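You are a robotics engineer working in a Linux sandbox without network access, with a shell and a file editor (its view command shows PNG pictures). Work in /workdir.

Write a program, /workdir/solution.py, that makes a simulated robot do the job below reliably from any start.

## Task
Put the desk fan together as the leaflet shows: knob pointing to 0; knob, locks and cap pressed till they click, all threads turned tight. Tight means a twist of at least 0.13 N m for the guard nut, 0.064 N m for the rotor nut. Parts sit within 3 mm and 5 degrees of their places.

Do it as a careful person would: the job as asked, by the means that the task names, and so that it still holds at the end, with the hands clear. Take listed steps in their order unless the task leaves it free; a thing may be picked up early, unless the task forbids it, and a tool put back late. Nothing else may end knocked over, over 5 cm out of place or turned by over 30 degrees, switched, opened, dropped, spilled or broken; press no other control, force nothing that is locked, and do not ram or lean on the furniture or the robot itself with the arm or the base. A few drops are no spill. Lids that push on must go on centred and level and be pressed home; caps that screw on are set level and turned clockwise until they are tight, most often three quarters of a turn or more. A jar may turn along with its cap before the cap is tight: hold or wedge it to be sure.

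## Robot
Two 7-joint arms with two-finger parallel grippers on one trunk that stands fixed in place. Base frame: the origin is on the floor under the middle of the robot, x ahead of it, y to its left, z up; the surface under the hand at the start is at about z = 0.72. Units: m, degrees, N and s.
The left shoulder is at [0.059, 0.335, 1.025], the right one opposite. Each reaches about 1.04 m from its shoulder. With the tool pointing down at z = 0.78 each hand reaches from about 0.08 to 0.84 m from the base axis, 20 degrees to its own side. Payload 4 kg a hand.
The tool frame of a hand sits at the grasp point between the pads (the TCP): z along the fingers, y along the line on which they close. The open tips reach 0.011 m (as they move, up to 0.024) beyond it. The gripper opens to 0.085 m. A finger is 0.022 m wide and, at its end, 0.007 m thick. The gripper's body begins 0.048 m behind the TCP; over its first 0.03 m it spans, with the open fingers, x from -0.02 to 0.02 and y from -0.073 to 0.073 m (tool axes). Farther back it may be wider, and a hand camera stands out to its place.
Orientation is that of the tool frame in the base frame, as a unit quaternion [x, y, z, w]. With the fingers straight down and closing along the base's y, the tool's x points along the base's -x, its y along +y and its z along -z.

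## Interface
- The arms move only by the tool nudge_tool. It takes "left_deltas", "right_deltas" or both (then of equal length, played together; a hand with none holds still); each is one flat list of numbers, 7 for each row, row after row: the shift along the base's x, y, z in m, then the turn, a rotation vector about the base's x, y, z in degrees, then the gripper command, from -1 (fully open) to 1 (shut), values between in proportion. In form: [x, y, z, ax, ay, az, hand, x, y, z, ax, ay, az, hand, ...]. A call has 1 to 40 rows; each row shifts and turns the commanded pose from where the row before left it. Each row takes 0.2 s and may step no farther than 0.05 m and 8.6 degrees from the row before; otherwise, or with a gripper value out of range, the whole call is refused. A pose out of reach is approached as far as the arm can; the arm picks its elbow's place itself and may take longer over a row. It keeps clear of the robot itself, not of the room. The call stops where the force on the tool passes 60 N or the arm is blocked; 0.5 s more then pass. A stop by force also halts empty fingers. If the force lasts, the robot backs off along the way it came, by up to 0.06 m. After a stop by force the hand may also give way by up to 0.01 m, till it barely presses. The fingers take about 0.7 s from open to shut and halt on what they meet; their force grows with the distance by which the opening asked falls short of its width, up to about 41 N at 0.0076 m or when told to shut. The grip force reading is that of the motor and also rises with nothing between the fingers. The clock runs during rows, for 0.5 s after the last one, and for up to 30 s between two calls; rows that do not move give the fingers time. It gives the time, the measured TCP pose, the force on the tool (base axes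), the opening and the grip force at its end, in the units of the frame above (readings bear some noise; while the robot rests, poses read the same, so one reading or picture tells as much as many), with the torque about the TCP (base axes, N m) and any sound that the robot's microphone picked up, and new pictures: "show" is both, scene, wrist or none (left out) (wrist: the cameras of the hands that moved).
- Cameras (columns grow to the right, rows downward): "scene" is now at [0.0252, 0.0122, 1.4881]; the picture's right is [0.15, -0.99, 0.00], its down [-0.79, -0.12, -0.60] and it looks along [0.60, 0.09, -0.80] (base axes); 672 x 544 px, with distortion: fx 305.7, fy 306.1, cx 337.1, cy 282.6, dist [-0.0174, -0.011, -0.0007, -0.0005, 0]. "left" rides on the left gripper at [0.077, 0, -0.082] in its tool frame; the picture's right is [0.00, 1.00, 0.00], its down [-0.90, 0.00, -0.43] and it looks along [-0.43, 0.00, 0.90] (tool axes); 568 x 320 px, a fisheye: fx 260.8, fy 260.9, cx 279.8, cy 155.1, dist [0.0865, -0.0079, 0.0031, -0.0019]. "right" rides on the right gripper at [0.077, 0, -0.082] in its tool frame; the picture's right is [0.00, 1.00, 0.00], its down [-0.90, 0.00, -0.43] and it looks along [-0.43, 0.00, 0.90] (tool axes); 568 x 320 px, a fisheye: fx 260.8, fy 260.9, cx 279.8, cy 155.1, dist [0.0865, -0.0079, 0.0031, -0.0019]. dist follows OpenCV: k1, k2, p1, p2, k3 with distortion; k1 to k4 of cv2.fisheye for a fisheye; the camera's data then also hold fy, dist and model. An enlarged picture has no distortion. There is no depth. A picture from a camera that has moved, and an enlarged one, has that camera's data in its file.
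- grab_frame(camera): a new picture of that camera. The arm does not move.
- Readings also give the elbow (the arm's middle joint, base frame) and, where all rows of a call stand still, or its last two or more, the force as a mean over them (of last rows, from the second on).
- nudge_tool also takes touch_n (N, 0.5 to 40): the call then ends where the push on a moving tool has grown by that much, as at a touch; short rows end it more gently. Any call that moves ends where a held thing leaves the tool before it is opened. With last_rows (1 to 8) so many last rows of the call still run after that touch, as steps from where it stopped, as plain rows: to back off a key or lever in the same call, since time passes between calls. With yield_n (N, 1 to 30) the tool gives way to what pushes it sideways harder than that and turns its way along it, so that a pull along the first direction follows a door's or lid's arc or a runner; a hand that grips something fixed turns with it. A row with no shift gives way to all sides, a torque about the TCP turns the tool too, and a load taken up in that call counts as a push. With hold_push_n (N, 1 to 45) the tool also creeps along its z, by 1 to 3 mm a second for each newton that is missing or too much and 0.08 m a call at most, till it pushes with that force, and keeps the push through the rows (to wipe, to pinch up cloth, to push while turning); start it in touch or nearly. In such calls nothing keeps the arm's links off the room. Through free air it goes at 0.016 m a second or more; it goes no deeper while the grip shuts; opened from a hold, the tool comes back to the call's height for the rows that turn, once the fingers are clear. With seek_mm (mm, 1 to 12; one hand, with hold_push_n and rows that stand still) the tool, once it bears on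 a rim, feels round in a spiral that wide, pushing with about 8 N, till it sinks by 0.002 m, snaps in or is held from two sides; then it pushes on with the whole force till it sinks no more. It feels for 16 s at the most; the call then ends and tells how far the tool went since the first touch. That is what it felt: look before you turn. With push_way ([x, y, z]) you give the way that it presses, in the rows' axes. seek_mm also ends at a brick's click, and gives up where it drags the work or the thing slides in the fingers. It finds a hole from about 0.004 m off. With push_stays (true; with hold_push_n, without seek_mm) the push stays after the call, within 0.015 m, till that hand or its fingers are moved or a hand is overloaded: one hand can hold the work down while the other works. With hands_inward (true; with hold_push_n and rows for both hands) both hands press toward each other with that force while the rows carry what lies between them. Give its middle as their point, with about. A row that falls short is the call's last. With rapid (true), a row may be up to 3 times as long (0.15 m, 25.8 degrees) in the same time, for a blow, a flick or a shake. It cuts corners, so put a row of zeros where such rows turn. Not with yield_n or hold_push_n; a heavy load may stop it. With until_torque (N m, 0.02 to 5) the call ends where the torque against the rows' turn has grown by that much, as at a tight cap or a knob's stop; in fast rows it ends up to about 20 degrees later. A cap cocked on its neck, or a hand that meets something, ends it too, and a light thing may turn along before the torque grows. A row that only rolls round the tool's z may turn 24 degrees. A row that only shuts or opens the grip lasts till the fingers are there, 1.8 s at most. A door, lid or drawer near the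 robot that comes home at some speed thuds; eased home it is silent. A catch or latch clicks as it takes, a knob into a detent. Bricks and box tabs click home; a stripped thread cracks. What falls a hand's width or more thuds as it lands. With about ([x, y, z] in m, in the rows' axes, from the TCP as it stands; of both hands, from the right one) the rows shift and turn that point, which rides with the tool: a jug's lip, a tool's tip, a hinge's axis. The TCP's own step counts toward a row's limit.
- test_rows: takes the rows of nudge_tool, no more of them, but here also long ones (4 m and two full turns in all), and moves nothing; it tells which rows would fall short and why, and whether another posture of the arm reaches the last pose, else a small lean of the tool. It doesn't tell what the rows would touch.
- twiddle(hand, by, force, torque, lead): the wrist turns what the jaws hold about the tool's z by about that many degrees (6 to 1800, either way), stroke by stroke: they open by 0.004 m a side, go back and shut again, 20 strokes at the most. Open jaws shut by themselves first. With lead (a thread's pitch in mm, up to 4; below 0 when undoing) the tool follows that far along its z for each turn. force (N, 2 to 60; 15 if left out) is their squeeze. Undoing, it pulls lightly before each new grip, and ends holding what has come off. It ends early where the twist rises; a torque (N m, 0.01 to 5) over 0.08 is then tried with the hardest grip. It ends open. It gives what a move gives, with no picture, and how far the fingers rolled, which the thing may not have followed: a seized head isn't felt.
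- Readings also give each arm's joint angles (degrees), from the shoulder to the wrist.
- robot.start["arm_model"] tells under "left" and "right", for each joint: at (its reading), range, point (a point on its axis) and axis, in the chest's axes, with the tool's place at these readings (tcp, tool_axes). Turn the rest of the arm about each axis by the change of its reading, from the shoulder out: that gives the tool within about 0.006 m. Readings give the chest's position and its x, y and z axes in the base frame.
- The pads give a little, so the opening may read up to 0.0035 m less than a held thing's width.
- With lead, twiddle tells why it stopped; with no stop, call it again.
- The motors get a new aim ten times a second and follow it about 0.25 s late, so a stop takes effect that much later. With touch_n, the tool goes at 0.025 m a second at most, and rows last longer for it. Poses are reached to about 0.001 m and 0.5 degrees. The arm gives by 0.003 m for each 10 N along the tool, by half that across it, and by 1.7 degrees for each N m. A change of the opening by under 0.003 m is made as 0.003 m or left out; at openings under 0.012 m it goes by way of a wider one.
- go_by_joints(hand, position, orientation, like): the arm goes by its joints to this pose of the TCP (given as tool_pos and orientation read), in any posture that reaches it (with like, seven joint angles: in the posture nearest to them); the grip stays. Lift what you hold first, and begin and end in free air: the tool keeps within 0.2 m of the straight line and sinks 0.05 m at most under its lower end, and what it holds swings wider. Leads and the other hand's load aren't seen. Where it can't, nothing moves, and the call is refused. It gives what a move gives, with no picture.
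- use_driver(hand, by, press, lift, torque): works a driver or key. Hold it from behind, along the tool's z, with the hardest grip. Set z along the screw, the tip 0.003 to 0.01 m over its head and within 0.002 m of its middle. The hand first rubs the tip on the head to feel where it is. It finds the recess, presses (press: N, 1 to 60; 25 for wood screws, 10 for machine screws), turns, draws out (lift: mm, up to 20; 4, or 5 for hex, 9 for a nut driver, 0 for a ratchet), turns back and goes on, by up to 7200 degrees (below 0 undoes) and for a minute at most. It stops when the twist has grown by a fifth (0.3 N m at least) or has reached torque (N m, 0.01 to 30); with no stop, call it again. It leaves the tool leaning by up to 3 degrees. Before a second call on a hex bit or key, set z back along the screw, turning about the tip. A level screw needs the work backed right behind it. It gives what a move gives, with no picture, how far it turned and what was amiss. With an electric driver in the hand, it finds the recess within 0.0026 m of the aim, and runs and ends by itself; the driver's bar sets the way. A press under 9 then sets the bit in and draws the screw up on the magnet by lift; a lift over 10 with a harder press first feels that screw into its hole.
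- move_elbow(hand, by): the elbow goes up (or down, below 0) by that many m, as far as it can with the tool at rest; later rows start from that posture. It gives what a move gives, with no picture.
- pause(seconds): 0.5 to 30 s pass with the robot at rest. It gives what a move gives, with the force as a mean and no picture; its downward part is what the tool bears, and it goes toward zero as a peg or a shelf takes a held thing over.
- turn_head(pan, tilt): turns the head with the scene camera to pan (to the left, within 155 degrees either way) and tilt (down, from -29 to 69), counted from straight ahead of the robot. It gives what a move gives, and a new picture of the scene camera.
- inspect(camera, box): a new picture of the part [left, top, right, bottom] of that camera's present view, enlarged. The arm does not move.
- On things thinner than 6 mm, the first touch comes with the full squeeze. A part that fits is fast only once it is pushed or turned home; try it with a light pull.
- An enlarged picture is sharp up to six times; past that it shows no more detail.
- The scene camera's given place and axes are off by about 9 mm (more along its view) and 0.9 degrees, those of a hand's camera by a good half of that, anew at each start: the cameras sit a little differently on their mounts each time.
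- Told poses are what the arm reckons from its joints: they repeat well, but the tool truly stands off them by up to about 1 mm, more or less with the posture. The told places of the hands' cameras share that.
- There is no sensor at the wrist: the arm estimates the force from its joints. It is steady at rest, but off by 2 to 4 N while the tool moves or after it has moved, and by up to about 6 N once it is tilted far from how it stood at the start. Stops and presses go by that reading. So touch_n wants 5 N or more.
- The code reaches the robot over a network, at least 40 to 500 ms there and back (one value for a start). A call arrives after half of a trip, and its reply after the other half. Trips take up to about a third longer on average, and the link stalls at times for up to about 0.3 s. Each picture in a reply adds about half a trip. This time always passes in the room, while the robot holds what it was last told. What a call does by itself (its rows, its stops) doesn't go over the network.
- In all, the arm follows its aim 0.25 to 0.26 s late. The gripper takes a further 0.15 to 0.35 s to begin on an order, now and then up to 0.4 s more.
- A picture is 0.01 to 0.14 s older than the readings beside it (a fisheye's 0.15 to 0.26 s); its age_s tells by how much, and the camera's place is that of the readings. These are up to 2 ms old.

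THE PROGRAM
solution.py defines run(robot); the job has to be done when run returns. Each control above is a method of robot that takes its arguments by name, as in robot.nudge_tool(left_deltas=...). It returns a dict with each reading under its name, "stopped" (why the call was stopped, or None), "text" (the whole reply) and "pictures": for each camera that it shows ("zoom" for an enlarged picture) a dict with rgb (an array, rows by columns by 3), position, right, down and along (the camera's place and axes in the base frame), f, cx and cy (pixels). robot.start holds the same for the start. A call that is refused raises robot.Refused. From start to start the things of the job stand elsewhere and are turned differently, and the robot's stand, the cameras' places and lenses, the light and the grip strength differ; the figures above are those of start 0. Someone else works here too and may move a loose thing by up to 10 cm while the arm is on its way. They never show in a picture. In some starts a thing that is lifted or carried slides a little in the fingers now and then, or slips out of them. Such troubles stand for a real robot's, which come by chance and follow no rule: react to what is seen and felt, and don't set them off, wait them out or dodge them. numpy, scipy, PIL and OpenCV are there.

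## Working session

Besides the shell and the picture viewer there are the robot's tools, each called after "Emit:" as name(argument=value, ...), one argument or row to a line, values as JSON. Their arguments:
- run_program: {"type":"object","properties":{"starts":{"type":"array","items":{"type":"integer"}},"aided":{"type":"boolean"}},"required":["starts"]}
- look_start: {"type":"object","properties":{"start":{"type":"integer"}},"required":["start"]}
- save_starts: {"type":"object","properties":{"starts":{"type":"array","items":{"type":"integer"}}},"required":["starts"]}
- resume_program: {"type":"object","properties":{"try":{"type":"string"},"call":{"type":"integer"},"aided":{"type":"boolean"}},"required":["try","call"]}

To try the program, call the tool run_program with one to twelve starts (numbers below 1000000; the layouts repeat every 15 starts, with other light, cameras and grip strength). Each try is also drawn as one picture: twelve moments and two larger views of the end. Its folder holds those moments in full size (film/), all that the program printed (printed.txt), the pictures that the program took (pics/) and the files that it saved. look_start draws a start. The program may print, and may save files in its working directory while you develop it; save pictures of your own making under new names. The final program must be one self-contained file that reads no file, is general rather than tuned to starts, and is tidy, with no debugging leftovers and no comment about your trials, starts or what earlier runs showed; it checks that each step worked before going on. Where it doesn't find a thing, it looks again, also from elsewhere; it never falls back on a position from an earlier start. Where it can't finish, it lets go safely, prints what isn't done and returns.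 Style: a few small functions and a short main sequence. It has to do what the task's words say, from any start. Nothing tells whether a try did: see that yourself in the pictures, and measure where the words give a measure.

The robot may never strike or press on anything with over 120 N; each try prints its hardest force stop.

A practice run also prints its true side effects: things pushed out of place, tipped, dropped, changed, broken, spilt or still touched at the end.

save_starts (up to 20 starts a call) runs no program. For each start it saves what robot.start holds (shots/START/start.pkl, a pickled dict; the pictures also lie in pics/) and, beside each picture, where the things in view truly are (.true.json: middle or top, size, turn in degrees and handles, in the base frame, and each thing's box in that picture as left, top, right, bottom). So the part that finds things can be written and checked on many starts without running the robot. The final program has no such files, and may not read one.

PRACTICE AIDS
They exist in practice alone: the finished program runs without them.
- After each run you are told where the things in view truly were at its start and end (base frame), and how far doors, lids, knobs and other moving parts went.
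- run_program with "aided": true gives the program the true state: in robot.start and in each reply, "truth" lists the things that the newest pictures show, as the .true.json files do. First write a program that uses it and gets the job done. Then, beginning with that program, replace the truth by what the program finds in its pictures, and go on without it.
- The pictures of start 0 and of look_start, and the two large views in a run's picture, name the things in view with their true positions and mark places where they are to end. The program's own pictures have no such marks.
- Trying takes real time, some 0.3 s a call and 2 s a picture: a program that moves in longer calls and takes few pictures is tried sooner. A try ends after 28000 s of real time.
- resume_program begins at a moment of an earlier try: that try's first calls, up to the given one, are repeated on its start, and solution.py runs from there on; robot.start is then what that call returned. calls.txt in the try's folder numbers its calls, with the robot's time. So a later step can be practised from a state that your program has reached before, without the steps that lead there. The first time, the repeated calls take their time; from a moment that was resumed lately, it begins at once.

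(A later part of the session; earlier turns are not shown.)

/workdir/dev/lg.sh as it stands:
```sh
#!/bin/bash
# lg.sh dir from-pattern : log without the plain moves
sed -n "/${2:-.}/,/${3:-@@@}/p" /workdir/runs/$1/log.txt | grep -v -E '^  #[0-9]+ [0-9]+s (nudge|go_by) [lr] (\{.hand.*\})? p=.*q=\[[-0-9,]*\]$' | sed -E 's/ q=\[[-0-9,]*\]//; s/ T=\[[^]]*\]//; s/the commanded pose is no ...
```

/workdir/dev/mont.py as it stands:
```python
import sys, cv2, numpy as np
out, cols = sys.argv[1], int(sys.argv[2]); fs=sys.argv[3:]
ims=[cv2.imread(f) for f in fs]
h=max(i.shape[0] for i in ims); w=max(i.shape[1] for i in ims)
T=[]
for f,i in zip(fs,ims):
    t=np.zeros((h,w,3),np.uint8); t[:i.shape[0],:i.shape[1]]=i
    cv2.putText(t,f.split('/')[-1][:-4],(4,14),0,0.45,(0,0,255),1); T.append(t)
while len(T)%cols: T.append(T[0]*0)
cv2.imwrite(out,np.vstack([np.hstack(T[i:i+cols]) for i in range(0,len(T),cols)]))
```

Emit:
run_program(
  starts=[20,3,7,13],
  aided=true,
)

```text
start 20: the program ran to its end; ended at 1029 s after 363 calls; force stops 0; side effects: none; picture: runs/017_start20/film.png
truly, at the start (base frame, m): desk fan base middle [0.585, 0.096, 0.798], turned -32.0 degrees; rear fan guard middle [0.552, 0.37, 0.753], turned -90.0 degrees; fan rotor middle [0.75, 0.405, 0.737], turned -45.0 degrees; front fan guard middle [0.552, -0.17, 0.748], turned -90.0 degrees; speed knob middle [0.771, -0.071, 0.732], turned -45.0 degrees; guard nut middle [0.705, 0.282, 0.731], turned -90.0 degrees; rotor nut middle [0.78, 0.282, 0.732], turned -90.0 degrees; guard lock middle [0.673, -0.093, 0.731], turned -166.0 degrees; guard lock middle [0.756, -0.3, 0.727], turned -129.0 degrees; guard lock middle [0.615, -0.304, 0.727], turned 111.0 degrees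; guard lock middle [0.718, -0.133, 0.731], turned -70.0 degrees; centre cap middle [0.796, -0.242, 0.73], turned 153.0 degrees; guard draining tray middle [0.64, -0.17, 0.726], turned -90.0 degrees; rotor draining tray middle [0.64, 0.37, 0.726], turned -90.0 degrees
truly, at the end (base frame, m): desk fan base middle [0.584, 0.096, 0.798], turned -34.0 degrees; rear fan guard middle [0.606, 0.129, 0.849], turned -123.0 degrees; fan rotor middle [0.607, 0.13, 0.855], turned -123.0 degrees; front fan guard middle [0.55, -0.171, 0.748], turned -87.0 degrees; speed knob middle [0.539, 0.028, 0.757], turned -33.0 degrees; guard nut middle [0.606, 0.13, 0.832], turned 170.0 degrees; rotor nut middle [0.606, 0.13, 0.876], turned -59.0 degrees; guard lock middle [0.673, -0.093, 0.731], turned -166.0 degrees; guard lock middle [0.756, -0.3, 0.727], turned -129.0 degrees; guard lock middle [0.615, -0.304, 0.727], turned 111.0 degrees; guard lock middle [0.718, -0.133, 0.731], turned -70.0 degrees; centre cap middle [0.796, -0.242, 0.73], turned 153.0 degrees; guard draining tray middle [0.64, -0.17, 0.726], turned -90.0 degrees; rotor draining tray middle [0.64, 0.37, 0.726], turned -90.0 degrees; screwdriver middle [0.88, -0.369, 0.731], turned 84.0 degrees
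truly, parts that move: right pink door pivot pin slides from 0 (shut) to 8 (open) mm: -0 at the start, -0 to -0 on the way, -0 at the end; right orange cabinet door turns from 0 (shut) to 150 (open) degrees: 0 at the start, 0 to 0 on the way, 0 at the end
0 the knob does not go on call 104
5 the front guard does not sit well in the fingers call 293
5 the part slipped out of the fingers call 320
5 the fan is not where it was call 349

start 3: the program ran to its end; ended at 940 s after 341 calls; force stops 0; side effects: none; picture: runs/017_start3/film.png
truly, at the start (base frame, m): desk fan base middle [0.603, 0.0, 0.798], turned 77.0 degrees; rear fan guard middle [0.493, 0.237, 0.753], turned -89.0 degrees; fan rotor middle [0.69, 0.277, 0.737], turned -44.0 degrees; front fan guard middle [0.502, -0.27, 0.748], turned -90.0 degrees; speed knob middle [0.728, -0.194, 0.732], turned -113.0 degrees; guard nut middle [0.648, 0.153, 0.731], turned -89.0 degrees; rotor nut middle [0.723, 0.154, 0.732], turned -89.0 degrees; guard lock middle [0.676, -0.285, 0.731], turned 146.0 degrees; guard lock middle [0.627, -0.246, 0.731], turned -69.0 degrees; guard lock middle [0.629, -0.315, 0.731], turned 8.0 degrees; guard lock middle [0.661, -0.409, 0.727], turned 107.0 degrees; centre cap middle [0.725, -0.31, 0.73], turned -90.0 degrees; rotor draining tray middle [0.581, 0.239, 0.726], turned -89.0 degrees; guard draining tray middle [0.59, -0.27, 0.726], turned -90.0 degrees
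truly, at the end (base frame, m): desk fan base middle [0.603, 0.001, 0.798], turned 77.0 degrees; rear fan guard middle [0.564, 0.01, 0.849], turned -104.0 degrees; fan rotor middle [0.564, 0.01, 0.855], turned -103.0 degrees; front fan guard middle [0.503, -0.269, 0.748], turned -89.0 degrees; speed knob middle [0.683, -0.018, 0.757], turned 76.0 degrees; guard nut middle [0.564, 0.01, 0.832], turned 160.0 degrees; rotor nut middle [0.564, 0.01, 0.876], turned -69.0 degrees; guard lock middle [0.676, -0.285, 0.731], turned 146.0 degrees; guard lock middle [0.627, -0.246, 0.731], turned -69.0 degrees; guard lock middle [0.629, -0.315, 0.731], turned 8.0 degrees; guard lock middle [0.661, -0.409, 0.727], turned 107.0 degrees; centre cap middle [0.725, -0.31, 0.73], turned -90.0 degrees; guard draining tray middle [0.59, -0.27, 0.726], turned -90.0 degrees; right pink door pivot pin middle [0.658, 0.699, 0.866], slid to -0.0 (shut 0.0, open 0.008); right pink door handle screw middle [0.691, 0.683, 0.884], turned to 0.0 degrees (shut 0.0, open 720.0); screwdriver middle [0.83, -0.469, 0.731], turned 84.0 degrees
truly, parts that move: right pink door pivot pin slides from 0 (shut) to 8 (open) mm: -0 at the start, -0 to -0 on the way, -0 at the end; right pink door handle screw turns from 0 (shut) to 720 (open) degrees: 0 at the start, 0 to 0 on the way, 0 at the end
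0 the knob does not sit right call 74
5 the fan is not where it was call 263
5 the fan is not where it was call 294
5 the fan is not where it was call 325

start 7: the program ran to its end; ended at 960 s after 320 calls; force stops 0; side effects: none; picture: runs/017_start7/film.png
truly, at the start (base frame, m): desk fan base middle [0.61, 0.042, 0.798], turned 178.0 degrees; rear fan guard middle [0.541, 0.307, 0.753], turned -90.0 degrees; fan rotor middle [0.739, 0.343, 0.737], turned -45.0 degrees; front fan guard middle [0.578, -0.217, 0.748], turned 2.0 degrees; speed knob middle [0.776, -0.155, 0.732], turned -116.0 degrees; guard nut middle [0.694, 0.22, 0.731], turned -90.0 degrees; rotor nut middle [0.769, 0.22, 0.732], turned -90.0 degrees; guard lock middle [0.7, -0.139, 0.731], turned -90.0 degrees; guard lock middle [0.727, -0.205, 0.731], turned 66.0 degrees; guard lock middle [0.717, -0.351, 0.727], turned -55.0 degrees; guard lock middle [0.7, -0.301, 0.731], turned -90.0 degrees; centre cap middle [0.784, -0.294, 0.73], turned -156.0 degrees; guard draining tray middle [0.64, -0.22, 0.726], turned -90.0 degrees; rotor draining tray middle [0.629, 0.308, 0.726], turned -90.0 degrees
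truly, at the end (base frame, m): desk fan base middle [0.611, 0.041, 0.798], turned 177.0 degrees; rear fan guard middle [0.609, 0.001, 0.849], turned -93.0 degrees; fan rotor middle [0.609, 0.001, 0.855], turned -92.0 degrees; front fan guard middle [0.579, -0.218, 0.748], turned 2.0 degrees; speed knob middle [0.615, 0.123, 0.757], turned 177.0 degrees; guard nut middle [0.609, 0.001, 0.832], turned -53.0 degrees; rotor nut middle [0.609, 0.001, 0.876], turned -70.0 degrees; guard lock middle [0.7, -0.139, 0.731], turned -90.0 degrees; guard lock middle [0.727, -0.205, 0.731], turned 66.0 degrees; guard lock middle [0.717, -0.351, 0.727], turned -55.0 degrees; guard lock middle [0.7, -0.301, 0.731], turned -90.0 degrees; centre cap middle [0.784, -0.294, 0.73], turned -156.0 degrees; guard draining tray middle [0.64, -0.22, 0.726], turned -90.0 degrees; screwdriver middle [0.88, -0.419, 0.731], turned 84.0 degrees; right pink door pivot pin middle [0.708, 0.749, 0.866], slid to -0.0 (shut 0.0, open 0.008); rotor draining tray middle [0.629, 0.308, 0.726], turned -90.0 degrees
truly, parts that move: right pink door pivot pin slides from 0 (shut) to 8 (open) mm: -0 at the start, -0 to -0 on the way, -0 at the end; right orange door handle screw turns from 0 (shut) to 720 (open) degrees: 0 at the start, 0 to 0 on the way, 0 at the end; right orange cabinet door turns from 0 (shut) to 150 (open) degrees: 0 at the start, 0 to 0 on the way, 0 at the end
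5 the fan is not where it was call 240
5 the fan is not where it was call 272
5 the fan is not where it was call 304

start 13: the program ran to its end; ended at 946 s after 338 calls; force stops 0; side effects: none; picture: runs/017_start13/film.png
truly, at the start (base frame, m): desk fan base middle [0.604, 0.079, 0.798], turned 0.0 degrees; rear fan guard middle [0.484, 0.372, 0.753], turned -91.0 degrees; fan rotor middle [0.683, 0.402, 0.737], turned -46.0 degrees; front fan guard middle [0.502, -0.17, 0.748], turned -90.0 degrees; speed knob middle [0.734, -0.106, 0.732], turned -130.0 degrees; guard nut middle [0.635, 0.28, 0.731], turned -91.0 degrees; rotor nut middle [0.71, 0.278, 0.732], turned -91.0 degrees; guard lock middle [0.677, -0.105, 0.731], turned 80.0 degrees; guard lock middle [0.674, -0.14, 0.731], turned 52.0 degrees; guard lock middle [0.65, -0.197, 0.731], turned -90.0 degrees; guard lock middle [0.638, -0.267, 0.731], turned -4.0 degrees; centre cap middle [0.707, -0.266, 0.73], turned -96.0 degrees; guard draining tray middle [0.59, -0.17, 0.726], turned -90.0 degrees; rotor draining tray middle [0.572, 0.37, 0.726], turned -91.0 degrees; screwdriver middle [0.83, -0.368, 0.731], turned 84.0 degrees; desk fan leaflet middle [0.918, -0.108, 0.853], turned -86.0 degrees
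truly, at the end (base frame, m): desk fan base middle [0.603, 0.08, 0.798], turned -1.0 degrees; rear fan guard middle [0.603, 0.12, 0.849], turned -90.0 degrees; fan rotor middle [0.603, 0.12, 0.855], turned -90.0 degrees; front fan guard middle [0.503, -0.173, 0.748], turned -93.0 degrees; speed knob middle [0.602, -0.002, 0.757], turned -1.0 degrees; guard nut middle [0.603, 0.12, 0.832], turned -96.0 degrees; rotor nut middle [0.603, 0.12, 0.876], turned -99.0 degrees; guard lock middle [0.677, -0.105, 0.731], turned 80.0 degrees; guard lock middle [0.674, -0.14, 0.731], turned 52.0 degrees; guard lock middle [0.65, -0.197, 0.731], turned -90.0 degrees; guard lock middle [0.638, -0.267, 0.731], turned -4.0 degrees; centre cap middle [0.707, -0.266, 0.73], turned -96.0 degrees; guard draining tray middle [0.59, -0.17, 0.726], turned -90.0 degrees; rotor draining tray middle [0.574, 0.373, 0.726], turned -91.0 degrees; screwdriver middle [0.83, -0.368, 0.731], turned 84.0 degrees; right pink door pivot pin middle [0.658, 0.8, 0.866], slid to -0.0 (shut 0.0, open 0.008)
truly, parts that move: right pink door pivot pin slides from 0 (shut) to 8 (open) mm: -0 at the start, -0 to -0 on the way, -0 at the end; right orange cabinet door turns from 0 (shut) to 150 (open) degrees: 0 at the start, 0 to 0 on the way, 0 at the end; left pink door pivot pin slides from 0 (shut) to 8 (open) mm: -0 at the start, -0 to -0 on the way, -0 at the end
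0 the knob does not sit right call 78
5 the fan is not where it was call 263
5 the front guard does not sit well in the fingers call 293
5 the fan is not where it was call 324
```

```bash
cd /workdir/runs; W=190 /workdir/dev/lg.sh 017_start20 '=== survey' | grep -v -E "touch_n.: [678]\} p=.*g=[0-9.]*$|^overview" | sed 's/ tilt (-\?0.0,-\?0.0)//g; s/stopped in row.*force on the tool.*/STOP/; s/{.hand.*lead.://' | awk '!/^TRUE/ || NR%1==0' | cut -c1-170
```

```text
=== survey call 58 t=138
plan knob cost 1.00 right open 42 lean 30 roll 42 42 strain 0.00 0.00 room 3.2 3.0 seat yaw 0
fit f0063_34_knob 0.91 (771.8,-72.5,724.1) yaw -45.2 moved [0.4, -0.7, 0.1] 3.5
fit f0067_35_knob 0.75 (771.8,-72.6,726.1) yaw -45.1 moved [0.1, -0.1, 2.0] 0.1
fit f0070_36_knob 0.82 (771.5,-73.0,756.8) yaw -45.0 tilt (-0.3,0.2) moved [-0.1, -0.4, -0.0] -0.4
fit f0074_37_knob 0.82 (533.8,-14.0,767.0) yaw -28.8 tilt (-0.1,-0.0) moved [0.1, 0.5, -0.2] 2.9
fit f0075_38_digits 0.90 (606.7,128.4,720.2) yaw -31.7 moved [0.3, -0.4, 0.2] 0.0
  #79 178s nudge r {'touch_n': 6} p=[539.8,13.4,781.2] h=75.5 F=[0.1,0.9,-0.3] w=27.3 g=44.7 STOP
landed knob (0, 0) 5.3 off [0.3 0.3]
  #83 184s nudge r {'touch_n': 6} p=[539.6,13.7,781.3] h=75.2 F=[1.0,0.5,-0.4] w=27.3 g=44.6 STOP
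landed knob (1, 0) 5.4 off [-0.1 -0.4]
  #87 190s nudge r {'touch_n': 6} p=[539.8,12.7,781.1] h=75.8 F=[0.2,0.6,1.1] w=27.3 g=44.9 STOP
landed knob (-1, 0) 5.2 off [0.5 0.7]
  #91 196s nudge r {'touch_n': 6} p=[537.9,13.3,781.2] h=75.7 F=[1.5,0.0,0.1] w=27.3 g=45.2 STOP
landed knob (0, 1) 5.3 off [-0.7 -0.1]
  #95 202s nudge r {'touch_n': 6} p=[539.6,12.8,789.5] h=75.8 F=[-0.8,0.2,-0.4] w=27.3 g=44.8 STOP
landed knob (0, -1) 13.6 off [-1.  -0.1]
  #99 207s nudge r {'touch_n': 6} p=[539.8,14.9,789.6] h=75.8 F=[-1.3,-1.2,-0.7] w=27.3 g=44.7 STOP
landed knob (2, 0) 13.7 off [-0.3 -0.1]
  #103 213s nudge r {'touch_n': 6} p=[539.4,11.1,790.0] h=75.6 F=[1.4,0.0,-0.4] w=27.3 g=45.0 STOP
landed knob (-2, 0) 14.0 off [ 0.3 -0.2]
TROUBLE the knob does not go on
fit f0110_39_knob 0.86 (773.6,-72.1,728.6) yaw -41.3 tilt (-1.0,-0.2) moved [-0.0, 0.1, -1.2] 1.0
fit f0116_40_base 0.82 (605.0,129.6,720.0) yaw -32.1 moved [-1.4, 0.8, -0.0] -0.4
plan knob cost 0.92 right open 42 lean 30 roll 50 42 strain 0.09 0.00 room 5.2 3.0 seat yaw 0
fit f0123_41_knob 0.92 (773.0,-72.4,724.0) yaw -40.9 moved [-0.2, -0.8, -0.0] -0.7
fit f0127_42_knob 0.78 (773.1,-72.5,726.0) yaw -40.9 moved [0.1, -0.1, 2.0] -0.0
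fit f0130_43_knob 0.82 (772.8,-72.5,755.8) yaw -40.1 tilt (0.1,0.7) moved [-0.1, 0.7, -0.0] 0.9
fit f0134_44_knob 0.88 (530.6,-13.2,767.2) yaw -32.4 tilt (-0.3,0.3) moved [0.2, -0.4, -0.2] -0.5
fit f0135_45_digits 0.91 (605.9,127.6,720.0) yaw -32.2 moved [0.9, -2.0, 0.0] -0.0
  #139 287s nudge r {'touch_n': 6} p=[538.4,12.3,778.5] h=78.2 F=[1.0,0.2,-1.5] w=27.7 g=44.6 STOP
landed knob (0, 0) 2.6 off [ 0.3 -0. ]
fit f0141_46_knob 0.89 (541.1,24.3,751.0) yaw -30.9 tilt (-0.2,0.2) moved [-0.2, -0.0, -0.1] 0.7
released knob (0.1,0.0,2.4) yaw 1.2 tilt (-0.3,0.0)
TRUE (' fan base', [0.584, 0.095], 0.72, -32.0, 0) ('peed knob', [0.54, 0.026], 0.749, -31.0, 0)
touch knob -1.1 lean 0
  #154 308s nudge r  p=[541.2,24.8,789.7] h=36.7 F=[-6.0,-4.4,21.4] w=0.0 g=34.4 heard: snap
pressed knob -2.3 22 N clicks 1
fit f0158_47_base 0.82 (605.5,128.3,719.9) yaw -32.2 moved [0.5, -1.3, -0.1] -0.1
TRUE (' fan base', [0.584, 0.095], 0.72, -32.0, 0) ('peed knob', [0.54, 0.026], 0.748, -31.0, 0)
=== s0 call 159 t=314
plan rear guard cost 0.00 left open 20 lean 0 roll 7 -2 strain 0.00 0.00 room 41.0 51.7 seat yaw 0
fit f0164_48_rearguard 0.85 (552.6,369.9,724.0) yaw -0.0 tilt (0.2,-0.1) moved [0.5, -0.5, -0.1] -0.1
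fit f0168_49_rearguard 0.85 (552.7,369.9,724.0) yaw 0.0 tilt (0.3,-0.2) moved [0.0, -0.0, -0.0] 0.0
fit f0171_50_rearguard 0.85 (553.8,368.8,753.1) yaw -0.5 tilt (0.5,0.2) moved [1.0, -1.1, -0.4] -0.5
fit f0174_51_rearguard 0.83 (592.5,241.3,915.1) yaw -32.0 tilt (0.2,0.3) moved [-0.2, -0.3, -0.1] 0.1
fit f0175_52_motor 0.75 (605.3,129.0,719.9) yaw -32.2 moved [-0.2, 0.6, -0.1] 0.0
landed rear guard (0, 0) -0.4 off [-0.1 -0.1]
fit f0181_53_rearguard 0.78 (605.3,128.5,820.0) yaw -32.1 tilt (0.2,-0.3) moved [0.1, -0.4, 0.5] -0.3
released rear guard (0.2,-0.4,0.1) yaw 0.1 tilt (0.3,-0.2)
TRUE (' fan base', [0.584, 0.095], 0.72, -32.0, 0) ('fan guard', [0.605, 0.129], 0.82, -122.0, 0)
fit f0185_54_rearguard 0.80 (604.8,129.5,820.2) yaw -32.1 moved [-0.7, 1.2, 0.2] 0.1
TRUE (' fan base', [0.584, 0.095], 0.72, -32.0, 0) ('fan guard', [0.605, 0.129], 0.82, -122.0, 0)
=== s1 call 186 t=362
plan guard nut cost 0.38 left open 61 lean 0 roll 80 4 strain 0.22 0.00 room 7.3 4.1 seat yaw -60
fit f0189_55_guardnut 0.86 (705.7,282.8,724.0) yaw 0.0 moved [0.7, 0.5, -0.0] 0.1
fit f0193_56_guardnut 0.75 (705.7,282.7,723.7) yaw 0.0 moved [0.0, -0.1, -0.3] -0.0
fit f0196_57_guardnut 0.72 (706.5,283.6,753.6) yaw 0.2 tilt (-0.5,-0.4) moved [0.6, 0.9, -0.9] -0.0
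fit f0200_58_guardnut 0.57 (563.6,142.6,887.9) yaw -91.7 tilt (1.3,-0.7) moved [-1.9, -0.0, 1.4] 0.4
fit f0201_59_shaft 0.59 (605.6,128.5,719.9) yaw -32.1 moved [0.8, -1.0, -0.1] 0.0
  #205 400s nudge l {'touch_n': 6} p=[606.5,128.8,855.2] h=-17.7 F=[0.1,0.0,3.2] w=46.4 g=44.4 STOP
landed guard nut (0, 0) 6.8 off [ 0.1 -0. ]
fit f0207_60_guardnut 0.76 (606.2,128.2,832.7) yaw -92.7 tilt (0.3,-0.2) moved [0.5, -0.3, 1.4] -0.3
released guard nut (0.3,0.6,8.1) yaw -0.6 tilt (0.2,0.3)
TRUE (' fan base', [0.584, 0.095], 0.72, -32.0, 0) ('guard nut', [0.606, 0.129], 0.833, 177.0, 0)
  #210 469s twidd l  1.5} p=[606.2,129.2,855.4] h=151.9 F=[0.1,1.0,0.8] w=68.3 g=0.0 fingers rolled: 910.0 strokes: 6
  #211 531s twidd l  1.5} p=[607.8,129.2,852.9] h=151.8 F=[0.8,-0.5,0.1] w=68.3 g=0.0 fingers rolled: 720.0 strokes: 5
  #212 589s twidd l  1.5} p=[606.3,129.7,851.1] h=-145.1 F=[0.6,0.1,1.1] w=68.3 g=0.0 fingers rolled: 502.0 strokes: 5 stopped: the twist at 
fit f0213_61_guardnut 0.73 (604.9,129.7,824.5) yaw -100.0 tilt (-0.2,0.4) moved [-0.7, 1.2, -0.0] -7.9
tightened (-1.2,-0.8,-0.0) yaw -7.9 tilt (-0.4,-0.2)
fit f0216_62_rearguard 0.75 (606.4,129.7,820.1) yaw -33.3 moved [1.6, 0.2, 0.1] -1.2
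TRUE (' fan base', [0.584, 0.097], 0.72, -34.0, 0) ('guard nut', [0.606, 0.13], 0.825, 170.0, 0)
=== s2 call 217 t=596
plan rotor cost 0.09 left open 56 lean 20 roll 9 -43 strain 0.00 0.00 room 35.2 14.0 seat yaw 0
fit f0220_63_rotor 0.74 (750.7,404.9,725.4) yaw 45.0 tilt (0.1,0.0) moved [0.8, -0.6, 1.2] -0.1
fit f0224_64_rotor 0.66 (750.9,405.0,725.7) yaw 45.0 tilt (0.2,-0.0) moved [0.2, 0.0, 0.2] 0.0
fit f0227_65_rotor 0.74 (751.6,404.3,755.6) yaw 45.0 tilt (0.2,0.0) moved [0.5, -1.0, -0.4] -0.0
fit f0231_66_rotor 0.73 (641.3,258.8,886.4) yaw -33.3 tilt (0.1,0.4) moved [-0.2, -0.6, 0.1] -0.0
fit f0232_67_shaft 0.63 (606.6,129.4,720.1) yaw -33.3 moved [0.2, -0.3, 0.1] 0.0
  #236 631s nudge l {'touch_n': 6} p=[603.2,137.3,881.0] h=-63.0 F=[-0.9,-0.3,3.0] w=41.7 g=44.9 STOP
landed rotor (0, 0) 1.2 off [ 0.4 -0.4]
fit f0238_68_rotor 0.66 (606.5,128.9,843.2) yaw -33.2 tilt (-0.2,0.1) moved [-0.5, -0.0, -0.4] 0.1
released rotor (0.2,-0.4,0.8) yaw 0.1 tilt (-0.3,-0.0)
TRUE (' fan base', [0.584, 0.097], 0.72, -34.0, 0) ('fan rotor', [0.606, 0.13], 0.842, -123.0, 0)
fit f0242_69_rearguard 0.66 (606.2,129.5,820.2) yaw -33.3 moved [-0.2, -0.2, 0.2] -0.0
TRUE (' fan base', [0.584, 0.097], 0.72, -34.0, 0) ('fan rotor', [0.606, 0.13], 0.842, -123.0, 0)
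=== s3 call 243 t=636
plan rotor nut cost 0.54 left open 42 lean 20 roll -41 2 strain 0.00 0.00 room 4.0 3.8 seat yaw 60
fit f0246_70_rotornut 0.83 (780.4,281.5,724.1) yaw 0.1 moved [0.4, -1.1, 0.1] 0.0
fit f0250_71_rotornut 0.67 (780.3,281.4,723.3) yaw 0.1 moved [-0.0, -0.1, -0.8] 0.0
fit f0253_72_rotornut 0.84 (780.1,281.1,753.5) yaw 0.1 tilt (0.3,-0.3) moved [-0.2, -0.3, 0.1] -0.0
fit f0257_73_rotornut 0.89 (567.9,141.8,885.7) yaw 26.7 tilt (-0.2,0.1) moved [0.4, 0.2, 0.2] 0.1
fit f0258_74_rotor 0.62 (607.1,129.8,842.9) yaw -33.1 moved [0.9, 0.3, 0.6] 0.2
  #262 668s nudge l {'touch_n': 6} p=[599.2,132.4,904.6] h=-17.9 F=[0.3,-0.9,2.7] w=27.3 g=44.9 STOP
landed rotor nut (0, 0) 4.9 off [ 0.2 -0.8]
fit f0264_75_rotornut 0.88 (607.2,129.3,873.8) yaw 26.8 tilt (0.4,-0.0) moved [-0.1, 0.3, 0.7] 0.0
released rotor nut (-0.1,-0.5,5.6) yaw -0.1 tilt (0.3,-0.2)
TRUE (' fan base', [0.584, 0.097], 0.72, -34.0, 0) ('rotor nut', [0.606, 0.13], 0.874, -63.0, 0)
  #272 744s twidd l  1.0} p=[606.7,129.8,900.6] h=160.0 F=[-0.6,0.7,1.6] w=41.3 g=0.2 fingers rolled: 900.0 strokes: 6
  #273 804s twidd l  1.0} p=[606.3,130.0,899.6] h=160.1 F=[-0.4,-0.5,0.8] w=41.3 g=0.0 fingers rolled: 720.0 strokes: 5
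  #274 859s twidd l  1.0} p=[606.4,129.2,898.1] h=-134.0 F=[0.1,-0.6,0.2] w=41.3 g=0.0 fingers rolled: 502.0 strokes: 5 stopped: the twist at 
fit f0275_76_rotornut 0.76 (605.9,130.1,866.2) yaw 31.1 tilt (-0.8,-0.3) moved [-1.2, 0.3, -1.9] 4.2
tightened (-1.0,0.8,-1.9) yaw 4.2 tilt (-0.8,0.1)
fit f0278_77_rearguard 0.70 (606.3,129.7,820.3) yaw -33.3 moved [0.1, 0.2, 0.3] 0.0
TRUE (' fan base', [0.584, 0.096], 0.72, -34.0, 0) ('rotor nut', [0.606, 0.13], 0.868, -59.0, 0)
=== s4 call 279 t=866
plan front guard cost 0.02 left open 66 lean 10 roll -14 17 strain 0.00 0.00 room 71.1 16.1 seat yaw 90
fit f0282_78_frontguard 0.88 (552.2,-170.8,724.5) yaw 0.1 tilt (0.0,-0.2) moved [-0.5, 0.1, 0.2] 0.1
fit f0286_79_frontguard 0.78 (552.2,-170.9,724.4) yaw 0.1 tilt (0.1,-0.3) moved [-0.0, -0.2, -0.1] 0.0
fit f0289_80_frontguard 0.80 (551.9,-171.8,754.3) yaw 0.1 tilt (0.1,-0.2) moved [-0.4, -0.6, -0.4] 0.0
fit f0293_81_frontguard 0.36 (605.4,129.0,888.2) yaw 58.9 tilt (1.9,0.1) moved [-1.2, 0.2, -0.4] 1.9
TROUBLE the front guard does not sit well in the fingers
  #297 904s nudge l {'touch_n': 6} p=[551.1,-168.3,783.1] h=-59.9 F=[-1.0,0.5,2.0] w=50.3 g=43.4 STOP
fit f0299_82_frontguard 0.82 (551.7,-171.4,724.6) yaw 1.9 tilt (0.0,-0.3) moved [-1.2, 1.1, -4.3] 1.7
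fit f0303_83_rearguard 0.70 (606.4,129.8,820.3) yaw -33.3 moved [0.1, 0.2, 0.3] -0.0
fit f0307_84_tray 0.92 (640.6,-171.1,720.1) yaw 90.0 moved [2.8, 0.1, 0.0] 0.0
plan front guard cost 0.02 left open 66 lean 10 roll -13 17 strain 0.00 0.00 room 71.9 16.1 seat yaw 90
fit f0312_85_frontguard 0.88 (551.7,-171.0,724.7) yaw 1.9 tilt (0.0,-0.2) moved [-0.2, 0.0, 0.6] 0.1
fit f0316_86_frontguard 0.79 (551.8,-171.1,724.4) yaw 1.9 tilt (0.1,-0.3) moved [0.1, -0.1, -0.3] 0.0
fit f0319_87_frontguard 0.82 (551.3,-171.0,754.2) yaw 1.9 tilt (-0.0,-0.2) moved [-0.1, -0.4, 0.1] 0.3
  #320 948s nudge l  p=[549.0,-168.3,911.4] h=-58.1 F=[0.5,-0.2,1.1] w=31.2 g=1.3 stopped in row 6 (left hand): the held thing left the tool; 
TROUBLE the part slipped out of the fingers
fit f0324_88_rearguard 0.71 (606.1,129.5,820.0) yaw -33.3 moved [-0.3, -0.3, 0.0] 0.0
  #327 960s turn_ r {'pan': 0,'tilt': 50} p=[380.1,-500.1,1040.1] h=-30.1 F=[0.1,1.3,-2.2] w=84.6 g=0.1
fit f0332_89_tray 0.92 (640.8,-171.1,720.2) yaw 89.9 moved [0.2, -0.0, 0.0] -0.0
plan front guard cost 0.02 left open 66 lean 10 roll -11 17 strain 0.00 0.00 room 72.6 16.1 seat yaw 90
fit f0337_90_frontguard 0.87 (550.8,-171.4,724.4) yaw 3.3 tilt (0.1,-0.2) moved [-0.4, -0.2, 0.2] 0.1
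fit f0341_91_frontguard 0.84 (550.7,-171.4,724.5) yaw 3.3 tilt (0.0,-0.2) moved [-0.0, 0.0, 0.1] 0.0
fit f0344_92_frontguard 0.75 (549.8,-171.2,754.1) yaw 3.4 tilt (0.3,-0.5) moved [-0.6, 0.5, -0.9] 0.1
fit f0348_93_frontguard 0.80 (606.5,128.6,887.1) yaw 56.5 tilt (-0.4,0.3) moved [0.2, 0.0, 0.0] -0.1
fit f0349_94_rearguard 0.00 (606.1,129.5,820.0) yaw -33.3 moved [0.0, 0.0, 0.0] 0.0
TROUBLE the fan is not where it was
fit f0355_95_frontguard 0.82 (550.8,-172.4,724.8) yaw 3.2 tilt (-0.1,-0.2) moved [0.3, -0.4, 0.4] 0.0
fit f0359_96_rearguard 0.71 (606.0,129.2,820.2) yaw -33.3 moved [-0.1, -0.3, 0.2] -0.0
fit f0363_97_tray 0.91 (640.8,-171.2,720.2) yaw 89.9 moved [0.0, -0.1, 0.0] 0.0
```

```bash
cd /workdir/runs; for s in 3 7 13; do echo "== $s"; sed -n '/=== survey/,$p' 017_start$s/log.txt | grep -E '^(plan|landed|released|tightened|touch|pressed|TROUBLE)|twidd.*stopped' | sed -E 's/ tilt \(-?0.0,-?0.0\)//g; s/\{.hand.*rolled:/ /; s/ strain.*room/ room/' | cut -c1-110 | head -32; done; python3 /workdir/dev/mont.py /tmp/m.png 3 017_start20/f0067*.jpg 017_start20/f0200*.jpg 017_start20/f0201*.jpg 017_start20/f0258*.jpg 017_start20/f0275*.jpg 017_start20/f0293*.jpg
```

```text
== 3
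plan knob cost 1.46 right open 42 lean 20 roll -74 60 room 9.8 3.8 seat yaw -40
landed knob (0, 0) 1.1 off [0.  0.3]
released knob (0.4,-0.2,1.2) yaw 0.5 tilt (-0.1,-0.0)
TROUBLE the knob does not sit right
plan knob cost 0.07 right open 42 lean 20 roll -40 -0 room 5.1 7.2 seat yaw 0
landed knob (0, 0) 2.0 off [ 0.2 -0.3]
released knob (-0.3,0.3,1.5) yaw -0.8 tilt (0.1,0.1)
touch knob -0.6 lean 10
pressed knob -2.3 26 N clicks 1
plan rear guard cost 0.01 left open 20 lean 0 roll 2 10 room 94.7 51.8 seat yaw -90
landed rear guard (0, 0) 0.2 off [ 0.  -0.3]
released rear guard (-0.1,-0.0,0.1) yaw -0.0 tilt (0.0,0.1)
plan guard nut cost 0.65 left open 61 lean 0 roll 93 4 room 6.8 4.1 seat yaw -180
landed guard nut (0, 0) 8.5 off [ 0.1 -0. ]
released guard nut (0.1,0.1,8.2) yaw 0.0 tilt (-0.0,-0.2)
  #178 506s twidd l   501.0 strokes: 5 stopped: the twist at the wrist rose to the torque asked for
tightened (0.1,-0.8,-0.2) yaw -7.2
plan rotor cost 0.03 left open 56 lean 20 roll 22 -11 room 35.2 14.0 seat yaw -90
landed rotor (0, 0) 0.7 off [-0.   0.2]
released rotor (-0.1,0.1,0.7) yaw 0.5 tilt (-0.4,0.2)
plan rotor nut cost 0.50 left open 42 lean 20 roll -30 4 room 4.7 3.8 seat yaw -60
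landed rotor nut (0, 0) 5.6 off [ 0.2 -0.6]
released rotor nut (-0.1,-0.4,5.0) yaw 0.1 tilt (0.2,-0.1)
  #241 766s twidd l   502.0 strokes: 5 stopped: the twist at the wrist rose to the torque asked for
tightened (-0.2,-0.5,-1.3) yaw 4.5 tilt (-0.2,-0.3)
plan front guard cost 0.04 right open 66 lean 10 roll 22 -18 room 63.1 16.8 seat yaw -90
TROUBLE the fan is not where it was
plan front guard cost 0.03 right open 66 lean 10 roll 21 -18 room 63.0 16.8 seat yaw -90
TROUBLE the fan is not where it was
plan front guard cost 0.04 right open 66 lean 10 roll 23 -18 room 59.5 16.8 seat yaw -90
TROUBLE the fan is not where it was
== 7
plan knob cost 0.19 right open 42 lean 20 roll 38 -52 room 18.4 3.8 seat yaw 0
landed knob (0, 0) 2.0 off [0.  0.4]
released knob (-0.1,0.0,1.5) yaw 0.2 tilt (-0.1,0.0)
touch knob -0.9 lean 20
pressed knob -2.1 26 N clicks 1
plan rear guard cost 0.02 left open 20 lean 0 roll -8 22 room 94.5 51.7 seat yaw -180
landed rear guard (0, 0) 0.3 off [ 0.4 -0. ]
released rear guard (0.2,-0.1,0.3) yaw 0.1 tilt (-0.1,0.2)
plan guard nut cost 0.23 left open 61 lean 0 roll -65 -1 room 7.7 4.1 seat yaw -135
landed guard nut (0, 0) 8.5 off [ 0.1 -0.1]
released guard nut (0.1,-0.2,8.3) yaw -0.1 tilt (-0.0,0.2)
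  #154 493s twidd l   540.0 strokes: 6 stopped: the twist at the wrist rose to the torque asked for
tightened (-0.7,-0.2,0.3) yaw -6.0 tilt (-0.1,0.0)
plan rotor cost 0.01 left open 56 lean 20 roll 15 -2 room 35.1 13.9 seat yaw -180
landed rotor (0, 0) 0.9 off [ 0.4 -0.1]
released rotor (0.1,-0.1,1.1) yaw -0.3 tilt (-0.2,0.2)
plan rotor nut cost 0.52 left open 42 lean 20 roll -36 -2 room 5.0 3.8 seat yaw -165
landed rotor nut (0, 0) 5.2 off [ 0.2 -0.3]
released rotor nut (0.1,-0.0,5.0) yaw -0.1 tilt (0.3,-0.1)
  #217 764s twidd l   541.0 strokes: 5 stopped: the twist at the wrist rose to the torque asked for
tightened (0.5,-0.5,-0.4) yaw 7.7 tilt (0.2,-0.2)
plan front guard cost 0.02 right open 66 lean 10 roll 19 -4 room 27.8 16.1 seat yaw -180
TROUBLE the fan is not where it was
plan front guard cost 0.02 right open 66 lean 10 roll 5 -19 room 47.8 16.8 seat yaw -180
TROUBLE the fan is not where it was
plan front guard cost 0.02 right open 66 lean 10 roll 5 -19 room 48.4 16.8 seat yaw -180
TROUBLE the fan is not where it was
== 13
plan knob cost 0.53 right open 42 lean 20 roll -59 59 room 10.9 3.1 seat yaw 0
landed knob (0, 0) 0.6 off [0.2 0.3]
released knob (0.3,0.1,1.1) yaw 6.0 tilt (-0.1,0.1)
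TROUBLE the knob does not sit right
plan knob cost 0.02 left open 42 lean 20 roll -12 -19 room 6.8 7.2 seat yaw 0
landed knob (0, 0) 1.5 off [ 0.9 -0. ]
released knob (0.7,0.6,1.8) yaw -0.1 tilt (0.1,0.1)
touch knob -1.2 lean 0
pressed knob -2.6 34 N clicks 1
plan rear guard cost 0.02 left open 20 lean 0 roll -19 12 room 94.7 51.7 seat yaw 0
landed rear guard (0, 0) 0.1 off [0.3 0.2]
released rear guard (0.2,0.5,0.1) yaw 0.8 tilt (0.1,0.2)
plan guard nut cost 0.01 left open 61 lean 0 roll -11 7 room 6.3 4.1 seat yaw 0
landed guard nut (0, 0) 9.1 off [ 0.7 -0.4]
released guard nut (0.3,-0.1,8.4) yaw 0.3 tilt (-0.3,0.3)
  #179 501s twidd l   501.0 strokes: 5 stopped: the twist at the wrist rose to the torque asked for
tightened (-0.7,-0.2,-0.1) yaw -6.8 tilt (-0.2,-0.1)
plan rotor cost 0.01 left open 56 lean 20 roll 7 -9 room 11.4 14.0 seat yaw 0
landed rotor (0, 0) 0.9 off [0.3 0.2]
released rotor (0.6,0.2,1.1) yaw 0.4 tilt (-0.2,0.2)
plan rotor nut cost 0.00 left open 42 lean 0 roll 4 6 room 4.2 4.5 seat yaw -15
landed rotor nut (0, 0) 4.5 off [-0.4 -0. ]
released rotor nut (-0.5,-0.2,4.5) yaw -0.3 tilt (0.7,0.1)
  #243 771s twidd l   502.0 strokes: 5 stopped: the twist at the wrist rose to the torque asked for
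tightened (-0.3,-0.2,-1.1) yaw 5.7 tilt (-0.1,-0.3)
plan front guard cost 0.02 left open 66 lean 10 roll 19 -9 room 84.7 16.1 seat yaw 0
TROUBLE the fan is not where it was
plan front guard cost 0.02 left open 66 lean 10 roll 19 -9 room 84.7 16.1 seat yaw 0
TROUBLE the front guard does not sit well in the fingers
plan front guard cost 0.02 left open 66 lean 10 roll 17 -9 room 82.1 16.1 seat yaw 0
TROUBLE the fan is not where it was
```

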